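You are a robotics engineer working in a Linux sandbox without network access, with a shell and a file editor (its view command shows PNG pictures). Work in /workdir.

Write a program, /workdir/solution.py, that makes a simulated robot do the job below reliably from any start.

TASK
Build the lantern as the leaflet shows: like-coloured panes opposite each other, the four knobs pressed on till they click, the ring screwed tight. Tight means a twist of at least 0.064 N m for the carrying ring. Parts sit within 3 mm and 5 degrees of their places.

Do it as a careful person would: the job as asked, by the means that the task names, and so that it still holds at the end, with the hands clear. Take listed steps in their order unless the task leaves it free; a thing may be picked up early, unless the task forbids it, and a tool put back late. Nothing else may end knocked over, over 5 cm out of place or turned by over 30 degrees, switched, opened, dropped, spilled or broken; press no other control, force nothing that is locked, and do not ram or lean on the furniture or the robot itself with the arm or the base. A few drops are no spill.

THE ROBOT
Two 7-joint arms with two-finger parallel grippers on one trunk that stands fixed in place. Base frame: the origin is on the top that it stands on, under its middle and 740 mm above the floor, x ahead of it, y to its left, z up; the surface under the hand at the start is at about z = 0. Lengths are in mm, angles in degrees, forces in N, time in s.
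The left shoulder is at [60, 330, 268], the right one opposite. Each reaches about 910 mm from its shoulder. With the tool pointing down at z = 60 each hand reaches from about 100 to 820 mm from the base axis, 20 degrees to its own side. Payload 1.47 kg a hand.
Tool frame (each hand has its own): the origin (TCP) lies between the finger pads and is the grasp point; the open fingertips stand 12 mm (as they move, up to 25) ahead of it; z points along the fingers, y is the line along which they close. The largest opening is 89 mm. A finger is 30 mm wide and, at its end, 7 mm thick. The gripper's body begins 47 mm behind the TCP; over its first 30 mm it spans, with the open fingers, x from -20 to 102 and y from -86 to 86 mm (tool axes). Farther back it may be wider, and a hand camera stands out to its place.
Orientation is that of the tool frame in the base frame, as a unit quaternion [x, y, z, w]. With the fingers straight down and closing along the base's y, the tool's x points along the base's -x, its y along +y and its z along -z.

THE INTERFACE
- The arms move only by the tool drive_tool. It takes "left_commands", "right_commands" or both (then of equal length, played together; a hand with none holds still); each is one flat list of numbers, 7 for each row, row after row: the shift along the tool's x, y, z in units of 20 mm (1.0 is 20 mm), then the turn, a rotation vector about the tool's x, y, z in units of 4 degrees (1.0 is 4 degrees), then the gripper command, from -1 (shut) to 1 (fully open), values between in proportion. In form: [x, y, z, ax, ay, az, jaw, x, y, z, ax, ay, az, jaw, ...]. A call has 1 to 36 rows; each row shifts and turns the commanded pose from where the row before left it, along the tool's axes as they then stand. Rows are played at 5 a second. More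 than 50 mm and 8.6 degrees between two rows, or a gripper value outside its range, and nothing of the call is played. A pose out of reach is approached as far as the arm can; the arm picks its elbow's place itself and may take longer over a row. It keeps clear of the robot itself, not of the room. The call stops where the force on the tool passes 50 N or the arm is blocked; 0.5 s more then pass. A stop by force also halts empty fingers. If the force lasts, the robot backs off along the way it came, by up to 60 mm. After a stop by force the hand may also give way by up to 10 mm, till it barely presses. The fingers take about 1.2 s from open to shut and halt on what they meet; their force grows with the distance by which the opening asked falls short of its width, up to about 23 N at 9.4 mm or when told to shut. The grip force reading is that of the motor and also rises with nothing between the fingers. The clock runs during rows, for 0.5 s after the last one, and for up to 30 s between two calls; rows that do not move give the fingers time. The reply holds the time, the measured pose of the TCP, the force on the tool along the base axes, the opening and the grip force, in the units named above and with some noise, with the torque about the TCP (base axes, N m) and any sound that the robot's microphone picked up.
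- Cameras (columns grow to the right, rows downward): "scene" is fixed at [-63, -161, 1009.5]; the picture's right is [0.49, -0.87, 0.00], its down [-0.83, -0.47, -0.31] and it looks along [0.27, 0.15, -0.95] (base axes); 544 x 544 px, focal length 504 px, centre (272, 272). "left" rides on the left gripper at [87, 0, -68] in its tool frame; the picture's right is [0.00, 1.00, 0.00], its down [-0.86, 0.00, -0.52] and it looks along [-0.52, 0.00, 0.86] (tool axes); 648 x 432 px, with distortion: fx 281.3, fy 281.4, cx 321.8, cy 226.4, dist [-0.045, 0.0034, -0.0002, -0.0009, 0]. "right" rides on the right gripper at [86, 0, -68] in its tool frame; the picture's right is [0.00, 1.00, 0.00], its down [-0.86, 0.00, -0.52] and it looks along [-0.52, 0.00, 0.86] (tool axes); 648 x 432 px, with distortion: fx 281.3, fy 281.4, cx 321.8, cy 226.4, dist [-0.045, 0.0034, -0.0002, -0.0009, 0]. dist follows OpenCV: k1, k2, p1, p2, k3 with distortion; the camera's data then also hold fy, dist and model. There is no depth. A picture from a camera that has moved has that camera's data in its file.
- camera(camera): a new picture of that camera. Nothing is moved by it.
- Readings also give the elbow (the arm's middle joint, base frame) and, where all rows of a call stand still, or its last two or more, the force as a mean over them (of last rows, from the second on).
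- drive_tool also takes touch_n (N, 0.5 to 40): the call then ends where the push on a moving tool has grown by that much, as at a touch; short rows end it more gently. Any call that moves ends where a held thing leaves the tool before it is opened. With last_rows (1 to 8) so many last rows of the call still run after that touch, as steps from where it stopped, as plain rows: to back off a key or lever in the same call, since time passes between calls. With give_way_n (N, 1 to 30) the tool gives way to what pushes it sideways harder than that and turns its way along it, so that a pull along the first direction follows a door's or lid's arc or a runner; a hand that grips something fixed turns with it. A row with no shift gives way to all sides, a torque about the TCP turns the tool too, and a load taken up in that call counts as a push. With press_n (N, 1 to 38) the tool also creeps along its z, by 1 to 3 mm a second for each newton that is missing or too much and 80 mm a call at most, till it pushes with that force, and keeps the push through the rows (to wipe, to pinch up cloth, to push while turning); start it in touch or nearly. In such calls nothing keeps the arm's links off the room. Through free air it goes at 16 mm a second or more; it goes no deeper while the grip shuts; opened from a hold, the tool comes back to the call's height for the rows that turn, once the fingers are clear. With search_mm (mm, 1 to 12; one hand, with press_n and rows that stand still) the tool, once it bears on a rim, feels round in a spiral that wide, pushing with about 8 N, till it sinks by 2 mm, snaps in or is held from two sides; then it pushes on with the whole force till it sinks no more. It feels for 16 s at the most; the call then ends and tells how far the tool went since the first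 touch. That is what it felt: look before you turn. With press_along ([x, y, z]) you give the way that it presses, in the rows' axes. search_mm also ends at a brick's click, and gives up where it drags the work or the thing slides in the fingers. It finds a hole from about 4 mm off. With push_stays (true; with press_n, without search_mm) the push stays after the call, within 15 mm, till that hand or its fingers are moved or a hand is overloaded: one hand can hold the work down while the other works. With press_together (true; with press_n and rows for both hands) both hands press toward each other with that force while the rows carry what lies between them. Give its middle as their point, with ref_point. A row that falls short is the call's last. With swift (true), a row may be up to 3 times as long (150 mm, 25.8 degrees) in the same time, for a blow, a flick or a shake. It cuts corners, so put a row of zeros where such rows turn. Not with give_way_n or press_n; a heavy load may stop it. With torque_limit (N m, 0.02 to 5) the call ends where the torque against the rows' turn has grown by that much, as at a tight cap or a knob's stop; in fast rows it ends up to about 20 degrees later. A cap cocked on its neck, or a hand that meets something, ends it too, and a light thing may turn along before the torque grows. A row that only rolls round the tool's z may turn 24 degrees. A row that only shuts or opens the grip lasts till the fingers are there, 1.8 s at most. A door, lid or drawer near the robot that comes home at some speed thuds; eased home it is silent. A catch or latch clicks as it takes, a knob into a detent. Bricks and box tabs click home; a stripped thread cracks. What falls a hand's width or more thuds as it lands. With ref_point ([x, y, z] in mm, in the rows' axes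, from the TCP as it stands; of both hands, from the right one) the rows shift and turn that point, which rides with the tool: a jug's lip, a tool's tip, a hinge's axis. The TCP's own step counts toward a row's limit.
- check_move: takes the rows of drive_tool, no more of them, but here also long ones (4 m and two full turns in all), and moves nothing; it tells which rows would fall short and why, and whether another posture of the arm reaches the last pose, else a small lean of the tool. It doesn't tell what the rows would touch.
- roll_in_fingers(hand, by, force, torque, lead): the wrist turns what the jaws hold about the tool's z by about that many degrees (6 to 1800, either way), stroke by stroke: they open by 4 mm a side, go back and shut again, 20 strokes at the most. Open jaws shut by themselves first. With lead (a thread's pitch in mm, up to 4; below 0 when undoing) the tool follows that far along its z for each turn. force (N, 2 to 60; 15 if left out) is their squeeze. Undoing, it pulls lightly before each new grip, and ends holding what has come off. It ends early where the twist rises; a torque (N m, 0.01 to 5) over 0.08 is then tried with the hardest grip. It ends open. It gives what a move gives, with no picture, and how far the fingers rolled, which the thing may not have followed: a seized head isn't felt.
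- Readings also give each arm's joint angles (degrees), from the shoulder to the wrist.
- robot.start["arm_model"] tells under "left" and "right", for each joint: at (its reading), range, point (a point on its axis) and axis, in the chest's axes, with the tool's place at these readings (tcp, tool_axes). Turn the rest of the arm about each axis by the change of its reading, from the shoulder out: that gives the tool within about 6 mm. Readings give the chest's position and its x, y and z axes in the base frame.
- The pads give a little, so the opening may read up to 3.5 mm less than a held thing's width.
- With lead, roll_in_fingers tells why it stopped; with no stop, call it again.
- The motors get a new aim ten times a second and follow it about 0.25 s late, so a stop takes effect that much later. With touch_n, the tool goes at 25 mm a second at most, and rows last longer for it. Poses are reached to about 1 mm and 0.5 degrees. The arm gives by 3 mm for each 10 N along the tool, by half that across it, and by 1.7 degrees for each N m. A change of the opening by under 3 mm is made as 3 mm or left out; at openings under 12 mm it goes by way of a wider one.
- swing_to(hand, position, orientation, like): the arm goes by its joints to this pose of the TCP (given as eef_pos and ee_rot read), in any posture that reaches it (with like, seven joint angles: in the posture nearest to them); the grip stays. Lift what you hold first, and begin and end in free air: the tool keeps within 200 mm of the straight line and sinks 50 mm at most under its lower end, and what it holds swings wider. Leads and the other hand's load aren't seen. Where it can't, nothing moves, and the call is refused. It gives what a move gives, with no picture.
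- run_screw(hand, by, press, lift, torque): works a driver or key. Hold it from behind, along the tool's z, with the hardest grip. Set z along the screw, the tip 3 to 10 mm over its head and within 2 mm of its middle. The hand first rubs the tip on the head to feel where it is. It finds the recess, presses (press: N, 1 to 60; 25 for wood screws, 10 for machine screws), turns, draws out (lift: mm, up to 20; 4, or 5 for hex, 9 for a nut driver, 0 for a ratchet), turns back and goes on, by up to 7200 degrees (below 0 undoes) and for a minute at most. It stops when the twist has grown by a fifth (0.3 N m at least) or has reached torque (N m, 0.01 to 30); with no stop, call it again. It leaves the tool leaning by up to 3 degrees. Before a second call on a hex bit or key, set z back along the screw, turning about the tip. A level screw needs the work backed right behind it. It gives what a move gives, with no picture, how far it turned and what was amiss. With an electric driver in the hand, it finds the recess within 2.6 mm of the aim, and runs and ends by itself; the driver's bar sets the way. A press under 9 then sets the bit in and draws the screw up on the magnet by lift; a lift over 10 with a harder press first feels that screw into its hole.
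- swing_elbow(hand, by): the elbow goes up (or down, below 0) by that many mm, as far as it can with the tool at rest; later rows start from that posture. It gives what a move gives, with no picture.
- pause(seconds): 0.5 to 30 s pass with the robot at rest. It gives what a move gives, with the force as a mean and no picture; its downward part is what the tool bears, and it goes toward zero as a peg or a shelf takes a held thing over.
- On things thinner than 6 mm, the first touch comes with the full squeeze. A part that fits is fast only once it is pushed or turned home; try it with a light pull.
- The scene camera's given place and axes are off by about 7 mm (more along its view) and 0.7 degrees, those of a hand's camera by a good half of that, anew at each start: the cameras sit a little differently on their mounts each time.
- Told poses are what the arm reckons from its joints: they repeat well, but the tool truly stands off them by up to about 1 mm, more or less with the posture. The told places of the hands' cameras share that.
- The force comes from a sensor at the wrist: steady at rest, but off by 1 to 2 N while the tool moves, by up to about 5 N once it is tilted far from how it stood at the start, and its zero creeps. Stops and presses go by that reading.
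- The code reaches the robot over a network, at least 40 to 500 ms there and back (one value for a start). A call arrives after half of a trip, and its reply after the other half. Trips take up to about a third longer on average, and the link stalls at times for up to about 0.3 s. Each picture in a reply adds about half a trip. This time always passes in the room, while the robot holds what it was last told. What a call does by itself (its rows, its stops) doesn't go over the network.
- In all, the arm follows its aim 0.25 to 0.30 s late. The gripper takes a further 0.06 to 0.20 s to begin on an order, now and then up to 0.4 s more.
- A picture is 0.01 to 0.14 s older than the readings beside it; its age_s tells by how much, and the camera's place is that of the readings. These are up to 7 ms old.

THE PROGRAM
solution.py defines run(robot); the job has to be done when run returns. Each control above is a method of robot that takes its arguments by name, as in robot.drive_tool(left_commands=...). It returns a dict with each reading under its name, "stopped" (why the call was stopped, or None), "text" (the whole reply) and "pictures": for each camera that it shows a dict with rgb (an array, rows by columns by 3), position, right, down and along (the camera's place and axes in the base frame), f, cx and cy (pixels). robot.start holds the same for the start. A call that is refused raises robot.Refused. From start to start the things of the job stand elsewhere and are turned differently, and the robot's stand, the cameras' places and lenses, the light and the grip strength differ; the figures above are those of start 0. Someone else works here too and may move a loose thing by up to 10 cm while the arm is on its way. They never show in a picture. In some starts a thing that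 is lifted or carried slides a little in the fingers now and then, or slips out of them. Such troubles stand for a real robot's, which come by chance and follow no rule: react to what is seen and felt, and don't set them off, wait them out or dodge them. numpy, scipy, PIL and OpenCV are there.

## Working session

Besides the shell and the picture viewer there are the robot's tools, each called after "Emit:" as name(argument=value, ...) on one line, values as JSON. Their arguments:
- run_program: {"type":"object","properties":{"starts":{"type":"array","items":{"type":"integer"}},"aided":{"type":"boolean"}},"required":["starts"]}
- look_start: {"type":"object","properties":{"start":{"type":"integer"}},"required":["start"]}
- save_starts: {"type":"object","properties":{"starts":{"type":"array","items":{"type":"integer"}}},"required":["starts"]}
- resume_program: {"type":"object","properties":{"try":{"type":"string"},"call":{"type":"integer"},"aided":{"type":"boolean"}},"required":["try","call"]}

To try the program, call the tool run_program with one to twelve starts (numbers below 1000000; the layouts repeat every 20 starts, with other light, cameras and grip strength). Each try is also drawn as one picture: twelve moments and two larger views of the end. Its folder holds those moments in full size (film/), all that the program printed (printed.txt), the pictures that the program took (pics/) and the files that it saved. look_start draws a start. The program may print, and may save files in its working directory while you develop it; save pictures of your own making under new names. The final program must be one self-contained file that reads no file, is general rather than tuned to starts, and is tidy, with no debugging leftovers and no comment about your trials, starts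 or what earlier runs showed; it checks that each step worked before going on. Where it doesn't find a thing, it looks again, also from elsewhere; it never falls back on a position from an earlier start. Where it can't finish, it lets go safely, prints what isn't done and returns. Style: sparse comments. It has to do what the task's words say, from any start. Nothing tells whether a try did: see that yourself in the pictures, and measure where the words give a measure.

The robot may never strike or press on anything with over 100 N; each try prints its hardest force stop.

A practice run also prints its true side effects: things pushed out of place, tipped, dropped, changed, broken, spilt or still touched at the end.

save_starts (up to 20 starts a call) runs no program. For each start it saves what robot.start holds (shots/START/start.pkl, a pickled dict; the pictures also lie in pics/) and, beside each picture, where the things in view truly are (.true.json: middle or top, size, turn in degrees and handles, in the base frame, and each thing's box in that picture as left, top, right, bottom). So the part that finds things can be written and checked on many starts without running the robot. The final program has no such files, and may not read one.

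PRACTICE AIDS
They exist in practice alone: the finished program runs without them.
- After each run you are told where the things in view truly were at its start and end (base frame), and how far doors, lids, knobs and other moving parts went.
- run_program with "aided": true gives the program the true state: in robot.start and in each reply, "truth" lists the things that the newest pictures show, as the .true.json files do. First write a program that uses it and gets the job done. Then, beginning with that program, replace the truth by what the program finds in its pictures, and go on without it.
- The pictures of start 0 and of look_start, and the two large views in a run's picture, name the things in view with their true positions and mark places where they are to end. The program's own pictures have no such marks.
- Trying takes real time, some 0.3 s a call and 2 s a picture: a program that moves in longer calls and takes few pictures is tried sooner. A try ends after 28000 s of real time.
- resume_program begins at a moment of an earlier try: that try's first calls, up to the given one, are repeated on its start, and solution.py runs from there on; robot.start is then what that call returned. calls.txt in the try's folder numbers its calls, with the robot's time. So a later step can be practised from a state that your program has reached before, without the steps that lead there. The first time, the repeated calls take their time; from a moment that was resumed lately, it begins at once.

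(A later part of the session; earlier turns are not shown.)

```bash
cd /workdir && cat src/p5.py; cat dev/u8.py dev/u9.py dev/case.py dev/rep.py
```

```text
# ---------------------------------------------------------------- the table and what stands on it

FELT = 12
FELT_EDGES = rectangle((-114, 114), (-354, 354), FELT, 8)
POST_HOLES = [shift(70, 170 + 50 * i, 16) for i in range(4)]
PANE_SLOTS = [shift(40, -163 - 50 * i, 16.3) for i in range(4)]
ROOF_REST = shift(-50, 250, 20)
PEGS = [(85, -85)] + [(-63, -150 - 50 * i) for i in range(4)]
LEAFLET_LEAN = turn(y=28.7)
LEAFLET_EDGES = placed(LEAFLET_LEAN, np.vstack(
    [line((0, -210, 1), (0, 210, 1), 8)] + [line((0, y, 1), (0, y, 200), 8) for y in (-210, 210)]))
COUNTS = {BURNER: 1, KNOB: 4, RING: 1}
WORK_AREA = (40, 680), (-620, 680)


def from_above(views, material, z, step, boxes=()):
    """A material's map on one level: the mean over the pictures that show each place."""
    x, y = (np.arange(*limits, step) for limits in WORK_AREA)
    points = grid(x, y, [z]).reshape(len(x), len(y), 3)
    total, count = 0, 0
    for view in views:
        pixels = view.project(points)
        shown = view.inside(pixels) & (view.sample(view.map('dark'), pixels) < 0.5)
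        total = total + shown * view.sample(view.map(material), pixels)
        count = count + shown
    values = total / np.maximum(count, 1)
    for box in boxes:
        values[box.distance(points) < 0] = -1
    return values.astype(np.float32), points


def best_match(values, points, shape, radius, yaws):
    """The flat pose at which the weights shape(x, y) agree best with the map, and how well, up to 1."""
    step = points[1, 0, 0] - points[0, 0, 0]
    side = np.arange(-(radius // step), radius // step + 1) * step
    best = -np.inf, None
    for yaw in yaws:
        weights = shape(*moved(turn(z=-yaw), grid(side, side, [0])).T[:2]).reshape(len(side), -1).astype(np.float32)
        match = cv2.filter2D(values, -1, weights / np.abs(weights).sum(), borderType=cv2.BORDER_CONSTANT)
        at = np.unravel_index(np.argmax(match), match.shape)
        if match[at] > best[0]:
            best = match[at], flat(*points[at][:2], 0, yaw)
    return best[1], best[0]


def framed(half_x, half_y, band):
    def shape(x, y):
        out = np.maximum(np.abs(x) - half_x, np.abs(y) - half_y)
        return (out < 0) * 1.0 - (out >= 0) * (out < band)
    return shape


def find_tray(views):
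    pose, match = best_match(*from_above(views, 'felt', FELT, 4), framed(114, 354, 20), 400, range(-16, 17))
    pose, matched = fit_pose(views, FELT_EDGES, pose, [6, 6, 0.01, 0.01, 0.01, 1], (4, 3, 2, 2))
    if match < 0.2 or matched < 0.08:
        raise Failed('the tray is not seen')
    return pose


def find_leaflet(views):
    def front(x, y):
        return (np.abs(y) < 210) * (np.abs(x) < 14) * np.sign(x) - (np.abs(np.abs(y) - 220) < 10) * (np.abs(x - 5) < 5)

    pose, match = best_match(*from_above(views, 'white', 0, 3), front, 240, range(-24, 25))
    if match < 0.3:
        return None
    return fit_pose(views, LEAFLET_EDGES, pose, [5, 15, 0.01, 0.01, 0.01, 2], (10, 6, 4, 2))[0]


def four_holes(view, place):
    """The flat pose near a place at which one picture shows dark holes at the four corners, and how clearly."""
    side = span(-100, 100, 1)
    points = (grid(side, side, [0]) + place).reshape(len(side), len(side), 3)
    pixels = view.project(points)
    light = np.log(view.sample(view.image, pixels)[..., 1] + 4)
    holes = cv2.morphologyEx(light, cv2.MORPH_BLACKHAT, np.ones((15, 15), np.uint8)).clip(0, 0.5) * view.inside(pixels)
    holes = cv2.GaussianBlur(holes.astype(np.float32), (0, 0), 2.5)
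    best = 0, np.eye(4)
    for yaw in np.arange(0, 90, 1.5):
        corners = np.round(moved(turn(z=yaw), [(43 * i, 43 * j, 0) for i, j in CORNERS])).astype(int)
        match = np.sort([holes[65 + x:136 + x, 65 + y:136 + y] for x, y, _ in corners], 0)[:3].mean(0)
        x, y = np.unravel_index(np.argmax(match), match.shape)
        if match[x, y] > best[0]:
            best = match[x, y], flat(*points[65 + x, 65 + y], yaw)
    return best[1], best[0]


def fit_plate(views, place, edges, height):
    """Fits the plinth's or the roof's top plate, which may lie tilted over the tray's edge."""
    fits = []
    for view in views:
        pose, clarity = four_holes(view, place)
        if clarity > 0.08:
            ray = (pose[:3, 3] - view.origin) / (view.origin[2] - place[2])
            for drop in (0, 6, 12, 18):
                start = raised(shift(*ray * drop) @ pose, -height)
                start = fit_pose([view], edges, start, [4, 4, 3, 5, 5, 2], (4, 3, 2))[0]
                fits.append(fit_pose(views, edges, start, [3, 3, 4, 3, 3, 2], (4, 3, 2, 2)))
    return max(fits, key=lambda fit: fit[1], default=(None, 0))


class Scene:
    """What is known of the table: the tray, the leaflet and every part."""

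    def __init__(self, hands):
        self.tray = self.leaflet = None
        self.hands, self.parts, self.berth = hands, [], (100, 195)
        self.stand = [cylinder(np.eye(4), 62, 0, 230), cylinder(shift(-20), 60, 0, 1100)]
        self.bases = [cylinder(shift(*hand.base[:2]), 72, 0, 335) for hand in hands]

    def of(self, kind, *states):
        return [part for part in self.parts if part.kind is kind and (not states or part.state in states)]

    def small_parts(self):
        return [part for kind in SMALL for part in self.of(kind, 'loose')]

    def standing(self, without=()):
        return [part for part in self.parts if part.state not in ('held', 'lost') and part not in without]

    def backdrop(self):
        return [] if self.leaflet is None else [Box(self.leaflet @ LEAFLET_LEAN, (0, 150), (-210, 210), (0, 302))]

    def furniture(self):
        boxes = self.stand + self.bases + self.backdrop()
        if self.tray is not None:
            boxes += [Box(self.tray, (-5, 85), (-335, -141), (0, 32)), Box(self.tray, (55, 85), (149, 346), (0, 32))]
            boxes += [Box(self.tray, (-100, 0), (y - 5, y + 5), (0, 20)) for y in (225, 275)]
            boxes += [cylinder(self.tray @ shift(*peg), 2.5, 0, 24) for peg in PEGS]
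        return boxes

    def ground(self):
        tray = [] if self.tray is None else [Box(self.tray, (-120, 120), (-360, 360), (-20, FELT))]
        return tray + [block(np.eye(4), 2000, -500, 0)]

    def things(self, without=()):
        return self.furniture() + [box for part in self.standing(without) for box in part.boxes()]

    def other_arm(self, hand):
        """The other arm's shoulder, and all of that arm while it holds a part out."""
        others = [other for other in self.hands if hand and other.name != hand.name]
        return [box for other in others for box in [cylinder(shift(*other.base[:2]), *self.berth, 340)]
                + (other.boxes() if other.offering else [])]

    def obstacles(self, without=(), hand=None):
        return self.ground() + self.things(without) + self.other_arm(hand)

    def arm_room(self, hand, joints):
        """By how much the forearm and wrist stay clear in these postures; the robot itself may be passed more closely."""
        middles, radii = hand.arm.balls(joints)
        others = [box for box in self.ground() + self.things() if box not in self.stand + self.bases]
        return min(clearance(middles, radii, others, 10),
                   clearance(middles, np.full(len(radii), 45), self.stand + self.other_arm(hand), 10))

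    def later(self, kind, site):
        """The scene as it will be when a small part's turn has come, with a wide berth round the other arm."""
        later = copy(self)
        later.berth = 122, 0
        if kind is BURNER:
            later.parts = self.standing(self.of(PLINTH)) + [Part(PLINTH, site)]
        else:
            later.parts = self.of(KNOB, 'loose') + self.of(RING, 'loose') + [Part(LANTERN, site)]
        return later

    def height(self):
        return max([140] + [moved(part.pose, part.kind.points)[:, 2].max() for part in self.standing()])

    def from_edge(self, place):
        """How far a place lies outside the tray's edge; below 0 on the tray."""
        x, y, _ = np.abs(moved(inverse(self.tray), place))
        return max(x - 120, y - 360)

    def level(self, place):
        return FELT if self.from_edge(place) < 0 else 0

    def stock_racks(self):
        for kind, places in ((POST, POST_HOLES), (PANE, PANE_SLOTS), (ROOF, [ROOF_REST])):
            self.parts += [Part(kind, self.tray @ place, state='racked') for place in places]

    def find_plate(self, views, kind):
        """The pose of the plinth or the roof, or None."""
        edges, height = (PLINTH_EDGES, PLINTH_HEIGHT) if kind is PLINTH else (ROOF_EDGES, 3)
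        others = [block(part.pose, 75, -100, 100) for part in self.standing(self.of(kind)) if part.kind in (PLINTH, ROOF)]
        values, points = from_above(views, 'brass', FELT + height, 2, others + self.furniture() * (kind is PLINTH))
        pose, match = best_match(values, points, framed(57, 57, 24), 116, range(0, 90, 6))
        place = pose[:3, 3] + UP * (FELT + height + 8 * (kind is ROOF))
        pose, matched = fit_plate(self.best_views(views, place, self.of(kind))[:3], place, edges, height)
        log(kind.name, match, matched, pose is not None and ps(pose))  #D
        return pose if match > 0.3 and matched > 0.3 else None

    def best_views(self, views, place, without=()):
        """The pictures that show a place, those from the most nearly above and most freely first."""
        around, boxes = np.vstack([circle(10, 4, 6), circle(22, 4, 6)]) + place, self.things(without)
        seen = [(view.shows(around, boxes).mean(), view) for view in views]
        rank = [(length(view.origin - place) / share ** 2, view) for share, view in seen if share > 0.4]
        return [view for _, view in sorted(rank, key=lambda entry: entry[0])]

    def evidence(self, view, without=()):
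        """Maps of where a picture shows loose brass or copper; 0 where a known thing is in the way."""
        known = self.backdrop() + [box for part in self.standing(without) for box in part.boxes()]
        known += [] if any(part.kind in SMALL for part in without) else self.bases
        shown = ~view.hidden(known, 2.5) & ~view.hidden(view.fingers(), 0)
        border = view.hidden([Box(self.tray, (x, x), (-357, 357), (11, 11)) for x in (-117, 117)]
                             + [Box(self.tray, (-117, 117), (y, y), (11, 11)) for y in (-357, 357)], 3.5)
        brass = np.where(border, ramp(view.map('gold'), 0.6, 1.0) - 0.4, view.map('brass'))
        return {'brass': brass * shown, 'copper': view.map('copper') * shown, 'green': view.map('green') * shown}

    def find_small(self, views, without=()):
        """The small parts in the pictures that are not yet known, the clearest first."""
        maps = {view: self.evidence(view, without) for view in views}
        found = []
        for material in ('copper', 'brass'):
            tried = []
            for place in spots({view: maps[view][material] for view in views}):
                pair = self.best_views(views, place, without)[:2]
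                if (not pair or any(length(place - other) < 12 for other in tried)
                        or any(box.distance(place) < 5 for part in found for box in part.boxes())):
                    continue
                tried.append(place)
                best = None
                for kind in (KNOB, RING) if material == 'brass' else (BURNER,):
                    patches = [Patch(view, kind, place, maps[view][material], 12 + kind.half.max()) for view in pair]
                    part = self.identify(patches, place)
                    if part is not None and (best is None or part.score > 1.3 * best.score):
                        best = part
                found += [best] if best else []
        return distinct(found)

    def traces(self, view, part):
        """Maps of the brass and the glass that a picture may show of a post or a pane, from 0 to 1."""
        maps, colour = self.evidence(view, [part]), 'copper' if part.red else 'green'
        plates = [plate for plate in self.standing() if plate.kind in (PLINTH, ROOF)]
        tops = [block(plate.pose, 54, 0, 1) if plate.kind is ROOF else block(plate.pose, 54, 37, 38) for plate in plates]
        on_top = view.hidden(tops, 0) & ~view.hidden(self.things(plates + [part])[len(self.furniture()):] + view.fingers(), 2)
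        ridges = ramp(np.abs(cv2.Laplacian(np.log(view.image[..., 1] + 4), -1, ksize=3)), 0.05, 0.3)
        brass = np.where(on_top, 2 * ramp(cv2.GaussianBlur(ridges, (0, 0), 2), 0.2, 0.6) - 1, maps['brass'])
        coloured = [box for other in self.standing([part]) for box in other.boxes()
                    if other.kind is PANE and other.red == part.red or other.kind is BURNER and part.red]
        glass = np.where(view.map(colour) * ~view.hidden(coloured + self.backdrop() + self.bases + view.fingers(), 2.5) > 0,
                         view.map(colour), maps[colour])
        glass = cv2.morphologyEx(glass, cv2.MORPH_CLOSE, np.ones((5, 5), np.uint8))
        return np.interp(np.dstack([brass, glass]), (-1, 0, 1), (0, 0.15, 1)).astype(np.float32)

    def find_long(self, views, part, place, earlier=()):
        """The likeliest pose of a fallen post or pane and its match; it is sought around a place, if one is given."""
        limits = WORK_AREA if place is None else [(at - 200, at + 200) for at in place[:2]]
        places = grid(*[span(*limit, 5) for limit in limits], span(4, 164, 10))
        boxes = self.things([part])
        solids = [box for box in boxes + self.ground() if box.half.min() > 6 and box.half[:2].min() > 14 and box not in self.bases]
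        pose = hunt({view: self.traces(view, part) for view in views}, part.kind, places, solids)
        views = sorted(views, key=lambda view: length(view.origin - moved(pose, part.kind.middle)))[:5]
        if part.kind is POST:
            fits = [fit_post(views, start, boxes) for start in (pose, *earlier)] + [seek_standing(views, part.pose, boxes)]
        else:
            fits = [fit_pane(views, [pose, *earlier], boxes)]
        fits = [(pose, matched * all(box.distance(moved(pose, part.kind.cloud)).min() > -7 for box in solids)) for pose, matched in fits]
        pose, matched = max(fits, key=lambda fit: fit[1])
        log('  found', part.kind.name, ps(pose), 'matched %.2f' % matched)  #D
        sunk = max(FELT * (self.from_edge(point) < -3) - point[2] for point in moved(pose, part.kind.cloud))
        pose = raised(pose, np.clip(sunk, 0, 4))
        # A pane looks the same either way up; its foot is taken to be the end that is nearer to where it fell.
        other = pose @ shift(z=93) @ turn(x=180)
        nearer = length((other - part.pose)[:2, 3]) < length((pose - part.pose)[:2, 3])
        if part.kind is PANE and (tilt(other) < 45 or tilt(pose) > 45 and nearer):
            pose = other
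        return pose, matched

    def take_stock(self, views):
        """Gives the small parts that are lost or not yet known the places where the pictures show them."""
        found = self.find_small(views)
        for kind, count in COUNTS.items():
            self.parts += [Part(kind, None, state='lost') for _ in range(count - len(self.of(kind)))]
            for part, seen in zip(self.of(kind, 'lost'), [part for part in found if part.kind is kind]):
                part.pose, part.leaning, part.state = seen.pose, seen.leaning, 'loose'
                tlog(views, part)  #D

    def tell_colours(self, views):
        """Marks the two redder panes as red."""
        def redness(pane):
            points, boxes = moved(pane.pose, grid(span(-26, 26, 3), [0], span(30, 82, 3))), self.things([pane])
            values = [view.sample(view.map('red'), view.project(points))[0][view.shows(points, boxes)] for view in views
                      if abs(moved(inverse(pane.pose), view.origin)[1]) > 60]
            if not sum(map(len, values)):
                raise Failed('a pane is not seen')
            log('  redness', np.mean(np.concatenate(values)))  #D
            return np.mean(np.concatenate(values))

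        for pane in sorted(self.of(PANE), key=redness)[2:]:
            pane.red = True

    def identify(self, patches, place):
        """The part as the patches show it, or None."""
        kind = patches[0].kind
        near_edge = abs(self.from_edge(place)) < 14 + 2 * kind.half.max()
        levels = (0, FELT) if near_edge and len(patches) > 1 else (self.level(place),)
        fits = [refine(patches, guess.pose, False) for level in levels for guess in guesses(patches[0], place, level, False)[:2]]
        part = max(fits, key=merit)
        if min(patch.fill(part.pose) for patch in patches) < 0.15 * (not near_edge):
            return None
        floor = self.level(part.middle)
        sunk = abs(moved(part.pose, kind.points)[:, 2].min() - floor) > 3
        starts = [part] + guesses(patches[0], place, 0 if near_edge else floor, True)[:3]
        free = max((refine(patches, start.pose, True) for start in starts), key=lambda fit: fit.score)
        flat_score = part.score  #D
        if len(patches) > 1 and (sunk or free.score > 1.1 * part.score):
            part, part.leaning = free, True
        fill, contrast = np.mean([(patch.fill(part.pose), patch.contrast(part.pose)) for patch in patches], 0)
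        log('  ident', kind.name, part.middle, ps(part.pose)[-20:], 'lean', part.leaning, '%.0f/%.0f fill %.2f con %.2f' % (flat_score, free.score, fill, contrast))  #D
        filled = fill > (0.2 if kind is BURNER else 0.5)
        return part if filled and contrast > 0.8 and -4 < part.middle[2] - floor < 45 else None


def spots(maps):
    """Places where the pictures agree that the material lies on the table or the tray, the strongest first."""
    x, y = (np.arange(*limits, 2) for limits in WORK_AREA)
    best = np.full((len(x), len(y)), -1.0)
    heights = np.zeros(best.shape)
    for z in (8, 20, 30):
        points = grid(x, y, [z]).reshape(len(x), len(y), 3)
        total, count = 0, 0.3
        for view, values in maps.items():
            pixels = view.project(points)
            weight = view.inside(pixels) * (view.origin[2] / length(points - view.origin)) ** 6
            seen = view.sample(values, pixels)
            total, count = total + weight * seen, count + weight * np.abs(seen)
        blobs = cv2.GaussianBlur(total / count, (0, 0), 2)
        heights[blobs > best] = z
        best = np.maximum(best, blobs)
    found = []
    while best.max() > 0.1 and len(found) < 40:
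        i, j = np.unravel_index(np.argmax(best), best.shape)
        found.append(np.array([x[i], y[j], heights[i, j]]))
        cv2.circle(best, (int(j), int(i)), 7, -1, -1)
    return found


def distinct(parts):
    """The best of each group of sightings that overlap."""
    kept = []
    for part in sorted(parts, key=lambda part: -part.score):
        if all(min(box.distance(part.middle) for box in other.boxes()) > 4 for other in kept):
            kept.append(part)
    return kept


exec(open('/workdir/dev/case.py').read())
run='030_start185'
J=JOB(run,56);S=J.scene;pane=S.of(PANE,'lost')[0];print(pane.red)
V=[RV(run,n) for n in (56,57,58)]
true=shift(321,-86,54)@turn(z=2)@turn(x=-26)@shift(z=-46.5)
ims=[]
for v in V:
    f=S.traces(v,pane);im=np.dstack([f[...,0]*0,f[...,0],f[...,1]])*255;im=im.astype(np.uint8).copy()
    for u in v.project(moved(true,PANE.points)): cv2.circle(im,tuple(int(x) for x in u),2,(255,255,255),-1)
    ims.append(im)
VERB[0]=1
p,m=S.find_long(V,pane,np.r_[pane.middle[:2],20])
print(fit_pane(V,[true],S.things([pane]))[1])
places=grid(*[span(at-200,at+200,5) for at in pane.middle[:2]], span(4, 164, 10))
h=hunt({v:S.traces(v,pane) for v in V},PANE,places);print(ps(h),moved(h,PANE.middle))
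for v,im in zip(V,ims):
    for u in v.project(moved(h,PANE.points)): cv2.circle(im,tuple(int(x) for x in u),2,(255,0,0),-1)
cv2.imwrite('/workdir/pics/m.png',np.vstack([np.hstack(ims[:2]),np.hstack([ims[2],ims[2]*0])]))
# benchmark of pane/post searches in aided runs: python3 dev/u9.py half
exec(open('/workdir/dev/case.py').read())
cases=[]
for f in sorted(glob.glob('/workdir/runs/03*_start*/log.txt')):
    run=f.split('/')[-2];txt=open(f).read()
    for m in re.finditer(r'STEP search (pane|post).*?(?=STEP)',txt,re.S):
        pics=[int(x) for x in re.findall(r'pic (\d+)_view',m.group(0).split('found')[0])]
        if len(pics)>=2: cases.append((run,m.group(1),pics))
for run,kind,pics in cases[int(sys.argv[1])::2]:
    J=JOB(run,pics[0]);S=J.scene;K=PANE if kind=='pane' else POST
    V=[RV(run,n) for n in pics];lost=S.of(K,'lost')
    known=[p.middle for p in S.of(K) if p.state!='lost']
    T=[t for v in V for t in (v.truth or []) if kind in t['name'] and min([length(k-t['centre']) for k in known]+[99])>4]
    if len(lost)!=1 or not T: continue
    part=lost[0];t=time.time();p,m=S.find_long(V,part,np.r_[part.middle[:2],20])
    T=min(T,key=lambda t:length(moved(p,K.middle)-t['centre']))
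    print(run[-3:],pics[0],kind,'err %.0f m %.2f'%(length(moved(p,K.middle)-T['centre']),m),T['centre'],T.get('tilt'),'%.0fs'%(time.time()-t),flush=True)
exec(open('/workdir/dev/lib.py').read())
SCENE=[None]
def JOB(run,n):
    v=RV(run,n);k=int(run.split('start')[1])
    class RB:
        start=pickle.load(open('/workdir/shots/%d/start.pkl'%(k%20),'rb'))
        class Refused(Exception): pass
    J=Job(RB);S=SC(v);J.scene.tray,J.scene.leaflet,J.scene.parts=S.tray,S.leaflet,S.parts
    J.plinth=S.of(PLINTH)[0];J.site=J.plinth.pose;J.surveyed=True;J.v=v
    return J
def rep(f,*pairs):
    f='/workdir/src/%s.py'%f;s=open(f).read()
    for a,b in zip(pairs[::2],pairs[1::2]):
        assert s.count(a)==1,(f,s.count(a),a)
        s=s.replace(a,b)
    open(f,'w').write(s)
def between(f,a,b,new):
    f='/workdir/src/%s.py'%f;s=open(f).read();i=s.index(a);j=s.index(b,i) if b else len(s)
    open(f,'w').write(s[:i]+new+s[j:])
```

```bash
cd /workdir && cat src/p8.py
```

```text
# ---------------------------------------------------------------- finding things

EDGES = {PLINTH: PLINTH_EDGES, POST: POST_EDGES, ROOF: ROOF_EDGES}
TOP_EDGES = {PLINTH: PLINTH_EDGES, POST: POST_TOP_EDGES, PANE: PANE_TOP_EDGES, ROOF: ROOF_EDGES}
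LEANS = [(0, 0), (9, 0), (-9, 0), (0, 9), (0, -9)]


class Scout(Crew):
    """Finds the parts with the hands' cameras and keeps track of them."""

    def __init__(self, robot):
        super().__init__(robot)
        self.plinth, self.surveyed = None, False

    def survey(self):
        scene = self.scene
        for hand in self.hands:
            self.leave(hand)
            hand.open(89)
            views = [hand.look('fingers')]
            hand.grip(35)
            calibrate_on_fingers(hand.lens, views + [hand.look('fingers')])
        views = self.sweep()
        scene.parts = []
        scene.tray, scene.leaflet = find_tray(views), find_leaflet(views)
        scene.stock_racks()
        pose = scene.find_plate(views, PLINTH)
        if pose is None:
            raise Failed('the plinth is not seen')
        self.plinth = Part(PLINTH, pose)
        scene.parts.append(self.plinth)
        for hand in sorted(self.hands, key=lambda hand: hand.parked):
            views += self.calibrate(hand)
        scene.parts = [self.plinth]
        scene.tray = find_tray([view.place() for view in views])
        scene.stock_racks()
        scene.tell_colours(views)
        scene.take_stock(views)
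        self.surveyed = True
        log('tray', ps(scene.tray), 'leaflet', scene.leaflet is not None and ps(scene.leaflet))  #D

    def calibrate(self, hand):
        before = hand.lens.fix
        for distance in (190, 215, 240):
            views = self.views_of(moved(self.plinth.pose, UP * PLINTH_HEIGHT), 3, distance, [hand])
            pose = self.scene.find_plate(views, PLINTH)
            if pose is not None:
                self.plinth.pose = pose
                pose, matched = calibrate_on_plinth(hand.lens, views, pose)
                log('calibrated', hand.name, matched, hand.lens.fix, ps(pose))  #D
                if matched > 0.5:
                    self.plinth.pose = pose
                    return views
            hand.lens.fix = before
        raise Failed(f'the {hand.name} camera does not show the plinth well')

    def search(self, part):
        """Looks for a lost part: around where it was, then everywhere."""
        for place in [None] if part.sought or part.pose is None else [np.r_[part.middle[:2], 20], None]:
            part.sought = True
            views = self.sweep() if place is None else self.views_of(place, 3, 290)
            if part.kind in SMALL:
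                self.scene.take_stock(views)
            else:
                pose = self.trace(views, part, place) if part.kind in LONG else self.scene.find_plate(views, part.kind)
                if pose is not None:
                    part.locate(pose)
                    tlog(views[-1], part)  #D
            if part.state != 'lost':
                return

    def trace(self, views, part, place):
        """The pose of a fallen post or pane, from these pictures and two close ones; or None."""
        rough = self.scene.find_long(views, part, place)[0]
        place = moved(rough, part.kind.middle)
        pose, matched = self.scene.find_long(views + self.views_of(place, 2, 190), part, place, [rough])
        return pose if matched > (0.4 if part.kind is PANE else 0.33) else None

    def inspect(self, part):
        """Finds from close pictures how a loose part lies."""
        if part.kind in LONG:
            return part.lose(part.pose)
        place = part.middle
        views = self.views_of(place, 2)
        patches = [Patch(view, part.kind, place, self.scene.evidence(view, [part])[part.kind.material]) for view in views]
        found = self.scene.identify(patches, place)
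        if found is None:
            part.lose(part.pose)
            raise Failed(f'the {part.kind.name} is no longer where it was')
        part.pose, part.leaning, part.inspected = found.pose, found.leaning, True
        tlog(views[-1], part)  #D

    def sight(self, view, part, pose):
        """Where a picture shows a part that is expected at a pose; None if it is not there."""
        if part.kind is BURNER and part.upright:
            pose, matched = seek_bowl(view, pose, (5, 5, 0), [(0, 0)])
        elif part.kind in SMALL:
            values = self.scene.evidence(view, [part])[part.kind.material]
            patch = Patch(view, part.kind, moved(pose, part.kind.middle), values, 8)
            if patch.shown(pose) < 0.4:
                return pose
            pose = refine([patch], pose, False).pose
            log('  sight', part.kind.name, ps(pose), 'fill %.2f con %.2f' % (patch.fill(pose), patch.contrast(pose)))  #D
            return pose if patch.fill(pose) > (0.2 if part.kind is BURNER else 0.45) and patch.contrast(pose) > 0.8 else None
        else:
            boxes = self.scene.things([part] * (part.kind is POST))
            pose, matched = seek_pose(view, EDGES[part.kind], pose, (5, 5, 0), [2.5, 2.5, 0.9, 0.1, 0.1, 1], boxes)
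        log('  sight', part.kind.name, ps(pose), 'matched %.2f' % matched)  #D
        return pose if matched > 0.35 else None

    def sight_load(self, hand, view):
        """Corrects how the load sits in the fingers, where the picture shows it clearly."""
        kind, pose = hand.part.kind, view.tool @ hand.held
        if kind is BURNER:
            pose, quality = seek_bowl(view, pose, (3, 3, 4), LEANS)
        elif kind in SMALL:
            mirrored = view.map('dark').clip(0) * (view.map('felt') < 0) * 1.3 - 1
            behind = self.scene.backdrop() + [box for part in self.scene.standing() for box in part.boxes()]
            values = np.maximum(view.map(kind.material), mirrored) * ~view.hidden(view.fingers(), 0) * ~view.hidden(behind, 3)
            patch, pivot = Patch(view, kind, moved(pose, kind.middle), values), shift(z=20)

            def posed(step):
                return nudged(view.tool @ pivot, [step[0], step[3], step[1], 0, 3 * step[2], 0]) @ inverse(pivot) @ hand.held

            pose = fit_outline([patch], posed, 4, np.array([0.15, 1.5, 0.8, 6])).pose
            quality = patch.fill(pose)
        elif kind in LONG and not hand.bound_for:
            pose, quality = fit_crosswise(view, kind, hand.held)
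        elif kind is PANE:
            pose, quality = seek_pane(view, pose), 1
        elif kind is POST:
            pose, quality = seek_post(view, pose)
        else:
            pose, quality = seek_pose(view, ROOF_EDGES, pose, (3, 0, 8), (1.5, 0.5, 3, 1, 2, 3), Part(kind, pose).boxes())
        log('  load', kind.name, (inverse(view.tool) @ pose - hand.held)[:3, 3], rotation_between(hand.held, inverse(view.tool) @ pose), 'q %.2f' % quality)  #D
        if quality > (0.3 if kind is POST else 0.38):
            hand.held = inverse(view.tool) @ pose
        tlog(view, Part(kind, view.tool @ hand.held, state='held'))  #D

    def sight_lantern(self, hand, view):
        """Corrects the place of the lantern from the topmost parts that a picture shows of it."""
        built = self.scene.of(ROOF, 'fitted') or [self.plinth] + self.scene.of(POST, 'fitted')
        frame = self.plinth.pose
        edges = np.vstack([placed(inverse(frame) @ part.pose, TOP_EDGES[part.kind]) for part in built])
        boxes = self.scene.things() + (Part(hand.part.kind, view.tool @ hand.held).boxes() if hand.part else [])
        if view.shows(moved(frame, edges[:, :3]), boxes).sum() < 30:
            return
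        fits = []
        for reach, yaw in ((5, 0), (25, 0), (25, 4), (25, -4), (25, 8), (25, -8)):
            if not any(matched > 0.4 for _, matched in fits):
                fits.append(seek_pose(view, edges, frame @ turn(z=yaw), (reach, reach, 0), [2.5, 2.5, 0.9, 0.1, 0.1, 1], boxes))
        pose, matched = fits[-1] if fits[-1][1] > 0.4 else fits[0]
        log('  lantern', (pose - frame)[:3, 3], '%.1f matched %.2f' % (rotation_between(frame, pose)[2], matched), len(fits))  #D
        if matched < 0.25:
            if all(part.state != 'fitted' for part in self.scene.standing([self.plinth])):
                self.plinth.lose(frame)
            raise Failed('the lantern is not seen where it stood')
        change = flat(*pose[:2, 3], FELT, heading(pose[:3, 0])) @ inverse(frame)
        for part in self.scene.parts:
            if part.state == 'fitted':
                part.pose = change @ part.pose

    def confirm(self, hand, part):
        """Checks that a part sits where it was put, from elsewhere too if the first picture doesn't show it."""
        for views in (lambda: [hand.look('done_' + part.kind.name)],
                      lambda: self.views_of(moved(part.pose, 2 * part.kind.middle), 2, 150, [hand])):
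            for view in views():
                tlog(view, part)  #D
                if part.kind is BURNER:
                    pose, matched = seek_bowl(view, part.pose, (5, 5, 0), LEANS)
                else:
                    pose, matched = seek_pose(view, TOP_EDGES[part.kind], part.pose, (3, 3, 0), [1.5, 1.5, 0.9, 0.1, 0.1, 1],
                                              self.scene.things())
                log('  verify', (pose - part.pose)[:3, 3], 'tilt %.1f matched %.2f' % (tilt(pose), matched))  #D
                if matched > (0.6 if part.kind is PANE else 0.35):
                    if part.kind is BURNER and (tilt(pose) > 5 or apart(pose, part.pose) > 3.5):
                        part.pose, part.state, part.inspected = pose, 'loose', True
                        raise Failed('the burner sits askew')
                    return
        part.lose(part.pose)
        raise Failed(f'the {part.kind.name} is not in its seat')


# ---------------------------------------------------------------- picking up and laying down

class Porter(Scout):
    """Takes parts up and puts them down."""

    def __init__(self, robot):
        super().__init__(robot)
        self.site, self.failures = None, 0

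    @property
    def least(self):
        """The room that the fingers keep; it shrinks as attempts fail."""
        return max(-1.0, 0.8 - 0.4 * max(0, self.failures - 1))

    def routes_to(self, part, grasps, batch=6, keep=None):
        hands = [hand for hand in self.hands if hand.part is None]
        return easiest(filter(keep, pick_routes(self.scene, hands, part, grasps, self.least)), batch, self.shunned)

    def reach(self, route, part):
        """Brings the open fingers from the route's near pose around a part."""
        hand, goal = route.hand, part.pose @ inverse(route.grasp.held)
        if part.state != 'offered':
            goal[2, 3] = route.goal[2, 3]
        near = shift(*(route.near - route.goal)[:3, 3]) @ goal
        if room_along(along(goal, near, 12), cloud_of(route.grasp.opening), self.scene.obstacles([part])) < -1.2:
            raise Failed(f'the {part.kind.name} needs another grasp')
        self.move(hand, near)
        hand.way_out.insert(0, near)
        self.move(hand, between(near, goal, 0.35), step=15)
        lag = (hand.aim - hand.pose)[:3, 3]
        fix = shift(*0.8 * lag * (length(lag) > 1.2))
        if length(lag) > 1.2:
            self.move(hand, fix @ hand.aim)
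        hand.go(fix @ goal @ shift(z=route.grasp.dig), step=4, touch_n=5)
        if apart(hand.pose, goal) > (3 if hand.stopped else 4) + route.grasp.dig:
            part.inspected = False
            raise Failed(f'the fingers meet something on the way to the {part.kind.name}')
        if hand.stopped:
            hand.go(between(hand.aim, near, 0.02))
        return goal

    def grab(self, part, routes, bound_for):
        """Shuts a hand on a part, where it is seen just before."""
        part.misses += 1
        route = self.approach(routes)
        hand, grasp = route.hand, route.grasp
        part.pose = grasp.tool @ grasp.held
        if part.kind not in LONG or part.kind is POST and bound_for:
            view = hand.look('grab_' + part.kind.name)
            pose = self.sight(view, part, part.pose)
            if pose is None and part.kind is not POST:
                part.lose(part.pose)
                raise Failed(f'the {part.kind.name} is no longer where it was')
            part.pose = part.pose if pose is None else pose
            tlog(view, part)  #D
        goal = self.reach(route, part)
        hand.grip(0)
        hand.drive(hand.still(1))
        if not max(1.5, grasp.width - 5 if bound_for or part.kind in LONG else 4) < hand.opening < grasp.width + 4:
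            part.inspected = False
            if hand.opening < 1.5 and part.kind not in SMALL and part.state != 'offered':
                part.lose(part.pose)
            hand.grip(grasp.opening)
            raise Failed(f'the fingers missed the {part.kind.name}')
        hand.part, hand.bound_for, part.state = part, bound_for, 'held'
        hand.held = inverse(hand.pose) @ goal @ grasp.held
        hand.held[1, 3] = grasp.held[1, 3]
        return hand

    def pick(self, part, routes, bound_for=None):
        hand = self.grab(part, routes, bound_for)
        self.move(hand, between(hand.aim, hand.way_out[0], 0.4), step=5)
        self.move(hand, hand.way_out[0], step=15, wait=1)
        hand.way_out.pop(0)
        part.misses = 0
        if bound_for and part.kind in (KNOB, RING):
            self.sight_load(hand, hand.look('held_' + part.kind.name))

    def pick_anyhow(self, part):
        """Picks a part up so that it can be laid down elsewhere or handed over; False if no hand can take it."""
        if not any(self.routes_to(part, any_grasps(part), 1)):
            return False
        if not part.inspected:
            self.inspect(part)
        if part.state == 'loose':
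            self.pick(part, self.routes_to(part, any_grasps(part), 4))
        return True

    def push(self, part):
        """Pushes a part into the open with the shut fingers; False if there is no way to."""
        if part.kind is PANE and self.failures % 4 < 3 and self.drag(part):
            return True
        routes, part.misses = easiest(push_routes(self.scene, self.hands, part, self.least), 2, self.shunned), 0
        first = list(islice(routes, 1))
        if not first:
            return False
        route = self.approach(chain(first, routes))
        hand, way = route.hand, (route.grasp.tool - route.goal)[:3, 3]
        log('  push', part.kind.name, part.middle, way)  #D
        hand.way_out.insert(0, route.near)
        part.lose(part.pose)
        self.move(hand, between(route.near, route.goal, 0.35), step=15)
        hand.go(route.goal, step=3, touch_n=3)
        if apart(hand.pose, route.goal) > 3:
            raise Failed(f'the fingers meet something on the way to the {part.kind.name}')
        start = raised(hand.aim, 0.8 * bool(hand.stopped))
        hand.go(start)
        hand.go(shift(*way) @ start, step=3, touch_n=7)
        part.pose = shift(*(hand.pose - start)[:2, 3]) @ part.pose
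        self.move(hand, start, step=15)
        return True

    def drag(self, pane):
        """Drags a lying pane into the open under the fingertips; False if there is no way to."""
        routes, pane.misses = easiest(drag_routes(self.scene, self.hands, pane), 3, self.shunned), 0
        first = list(islice(routes, 1))
        if not first:
            return False
        route = self.approach(chain(first, routes))
        hand, tools = route.hand, route.grasp.tool
        log('  drag', pane.middle, *map(ps, tools))  #D
        hand.way_out.insert(0, route.near)
        pane.lose(pane.pose)
        hand.go(raised(tools[0], -12), step=3, touch_n=3)
        if not hand.stopped:
            raise Failed('the pane is no longer where it was')
        hand.way_out = [raised(tools[-1], 40), raised(tools[-1], (route.top - tools[0])[2, 3])]
        rows = [row for a, b in zip(tools, tools[1:]) for row in hand.rows(a, b, 4, 4)]
        hand.drive(hand.still(3) + rows, press_n=5, press_along=(-UP @ hand.pose[:3, :3]).tolist())
        pane.pose, hand.aim = tools[-1] @ inverse(tools[0]) @ pane.pose, hand.pose
        return True

    def lay_down(self, hand, takers):
        """Lays a small part on a free place where the takers, or else any hand, can pick it up for fitting."""
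        part, opening = hand.part, hand.opening + 14
        later = self.scene.later(part.kind, self.site)
        routes = (easiest(rest_routes(self.scene, later, hands, hand, opening), 3, self.shunned) for hands in (takers, [hand]))
        route = self.approach(chain.from_iterable(routes))
        hand.way_out.insert(0, route.near)
        self.move(hand, raised(route.goal, 22), step=15)
        hand.go(raised(route.goal, -2), step=2.5, touch_n=3)
        part.inspected, part.leaning, part.handy = False, False, True
        self.let_go(hand, opening, 'loose')

    def hand_over(self, giver, seat):
        """Passes a post or a pane to the other hand: by its top if that is free, else so that its top comes free."""
        part, taker = giver.part, self.other(giver)
        self.sight_load(giver, giver.look('cross_' + part.kind.name))
        own = Grasp(inverse(giver.held), giver.held, giver.opening, min(89, giver.opening + 16), 0)
        by_top = [grasp._replace(cost=3 * abs(grasp.tool[:3, 1] @ own.tool[:3, 1]))
                  for grasp in upright_grasps(Part(part.kind, np.eye(4)))]
        others = [grasp._replace(tool=turn(z=yaw) @ grasp.tool) for grasp in crosswise_grasps(part.kind) if grasp.cost < 4
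                  for yaw in range(0, 360, part.kind.period)]
        free = (grasp for grasps in (by_top, others) for grasp in sorted(grasps, key=lambda grasp: grasp.cost)
                if not grasps_clash(own, grasp))
        routes = (route for grasp in islice(free, 6)
                  for route in islice(offer_routes(self.scene, giver, taker, grasp, self.site), 6))
        route = self.approach(easiest(routes, 12, self.shunned))
        giver.way_out.insert(0, route.near)
        self.move(giver, route.goal, step=15, wait=2)
        self.sight_load(giver, giver.look('offer_' + part.kind.name))
        part.pose, part.state = giver.pose @ giver.held, 'offered'
        grasp = route.grasp._replace(tool=part.pose @ route.grasp.tool)
        self.grab(part, self.routes_to(part, [grasp]), seat if any(route.grasp is other for other in by_top) else None)
        part.state = 'offered'
        self.let_go(giver, own.opening)

    def separate(self, hand):
        """Takes the empty hand away after a hand-over."""
        self.park(self.other(hand))
        hand.part.state, hand.way_out = 'held', hand.way_out[-1:]
        self.leave(hand)

    def put_back(self, hand):
        """Returns a post, a pane or the roof to its rack."""
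        part, slipping = hand.part, hand.slipping
        held = shift(z=45 * slipping) @ hand.held
        route = self.approach(easiest(seat_routes(self.scene, hand, part.kind, held, part.home), 4, self.shunned))
        hand.way_out.insert(0, route.near)
        if slipping:
            hand.go(raised(route.goal, -15), step=5, touch_n=3)
        else:
            self.lower(hand, route.goal, FITS[POST])
        self.let_go(hand, FITS[part.kind].release)
        part.lose(part.home)
```

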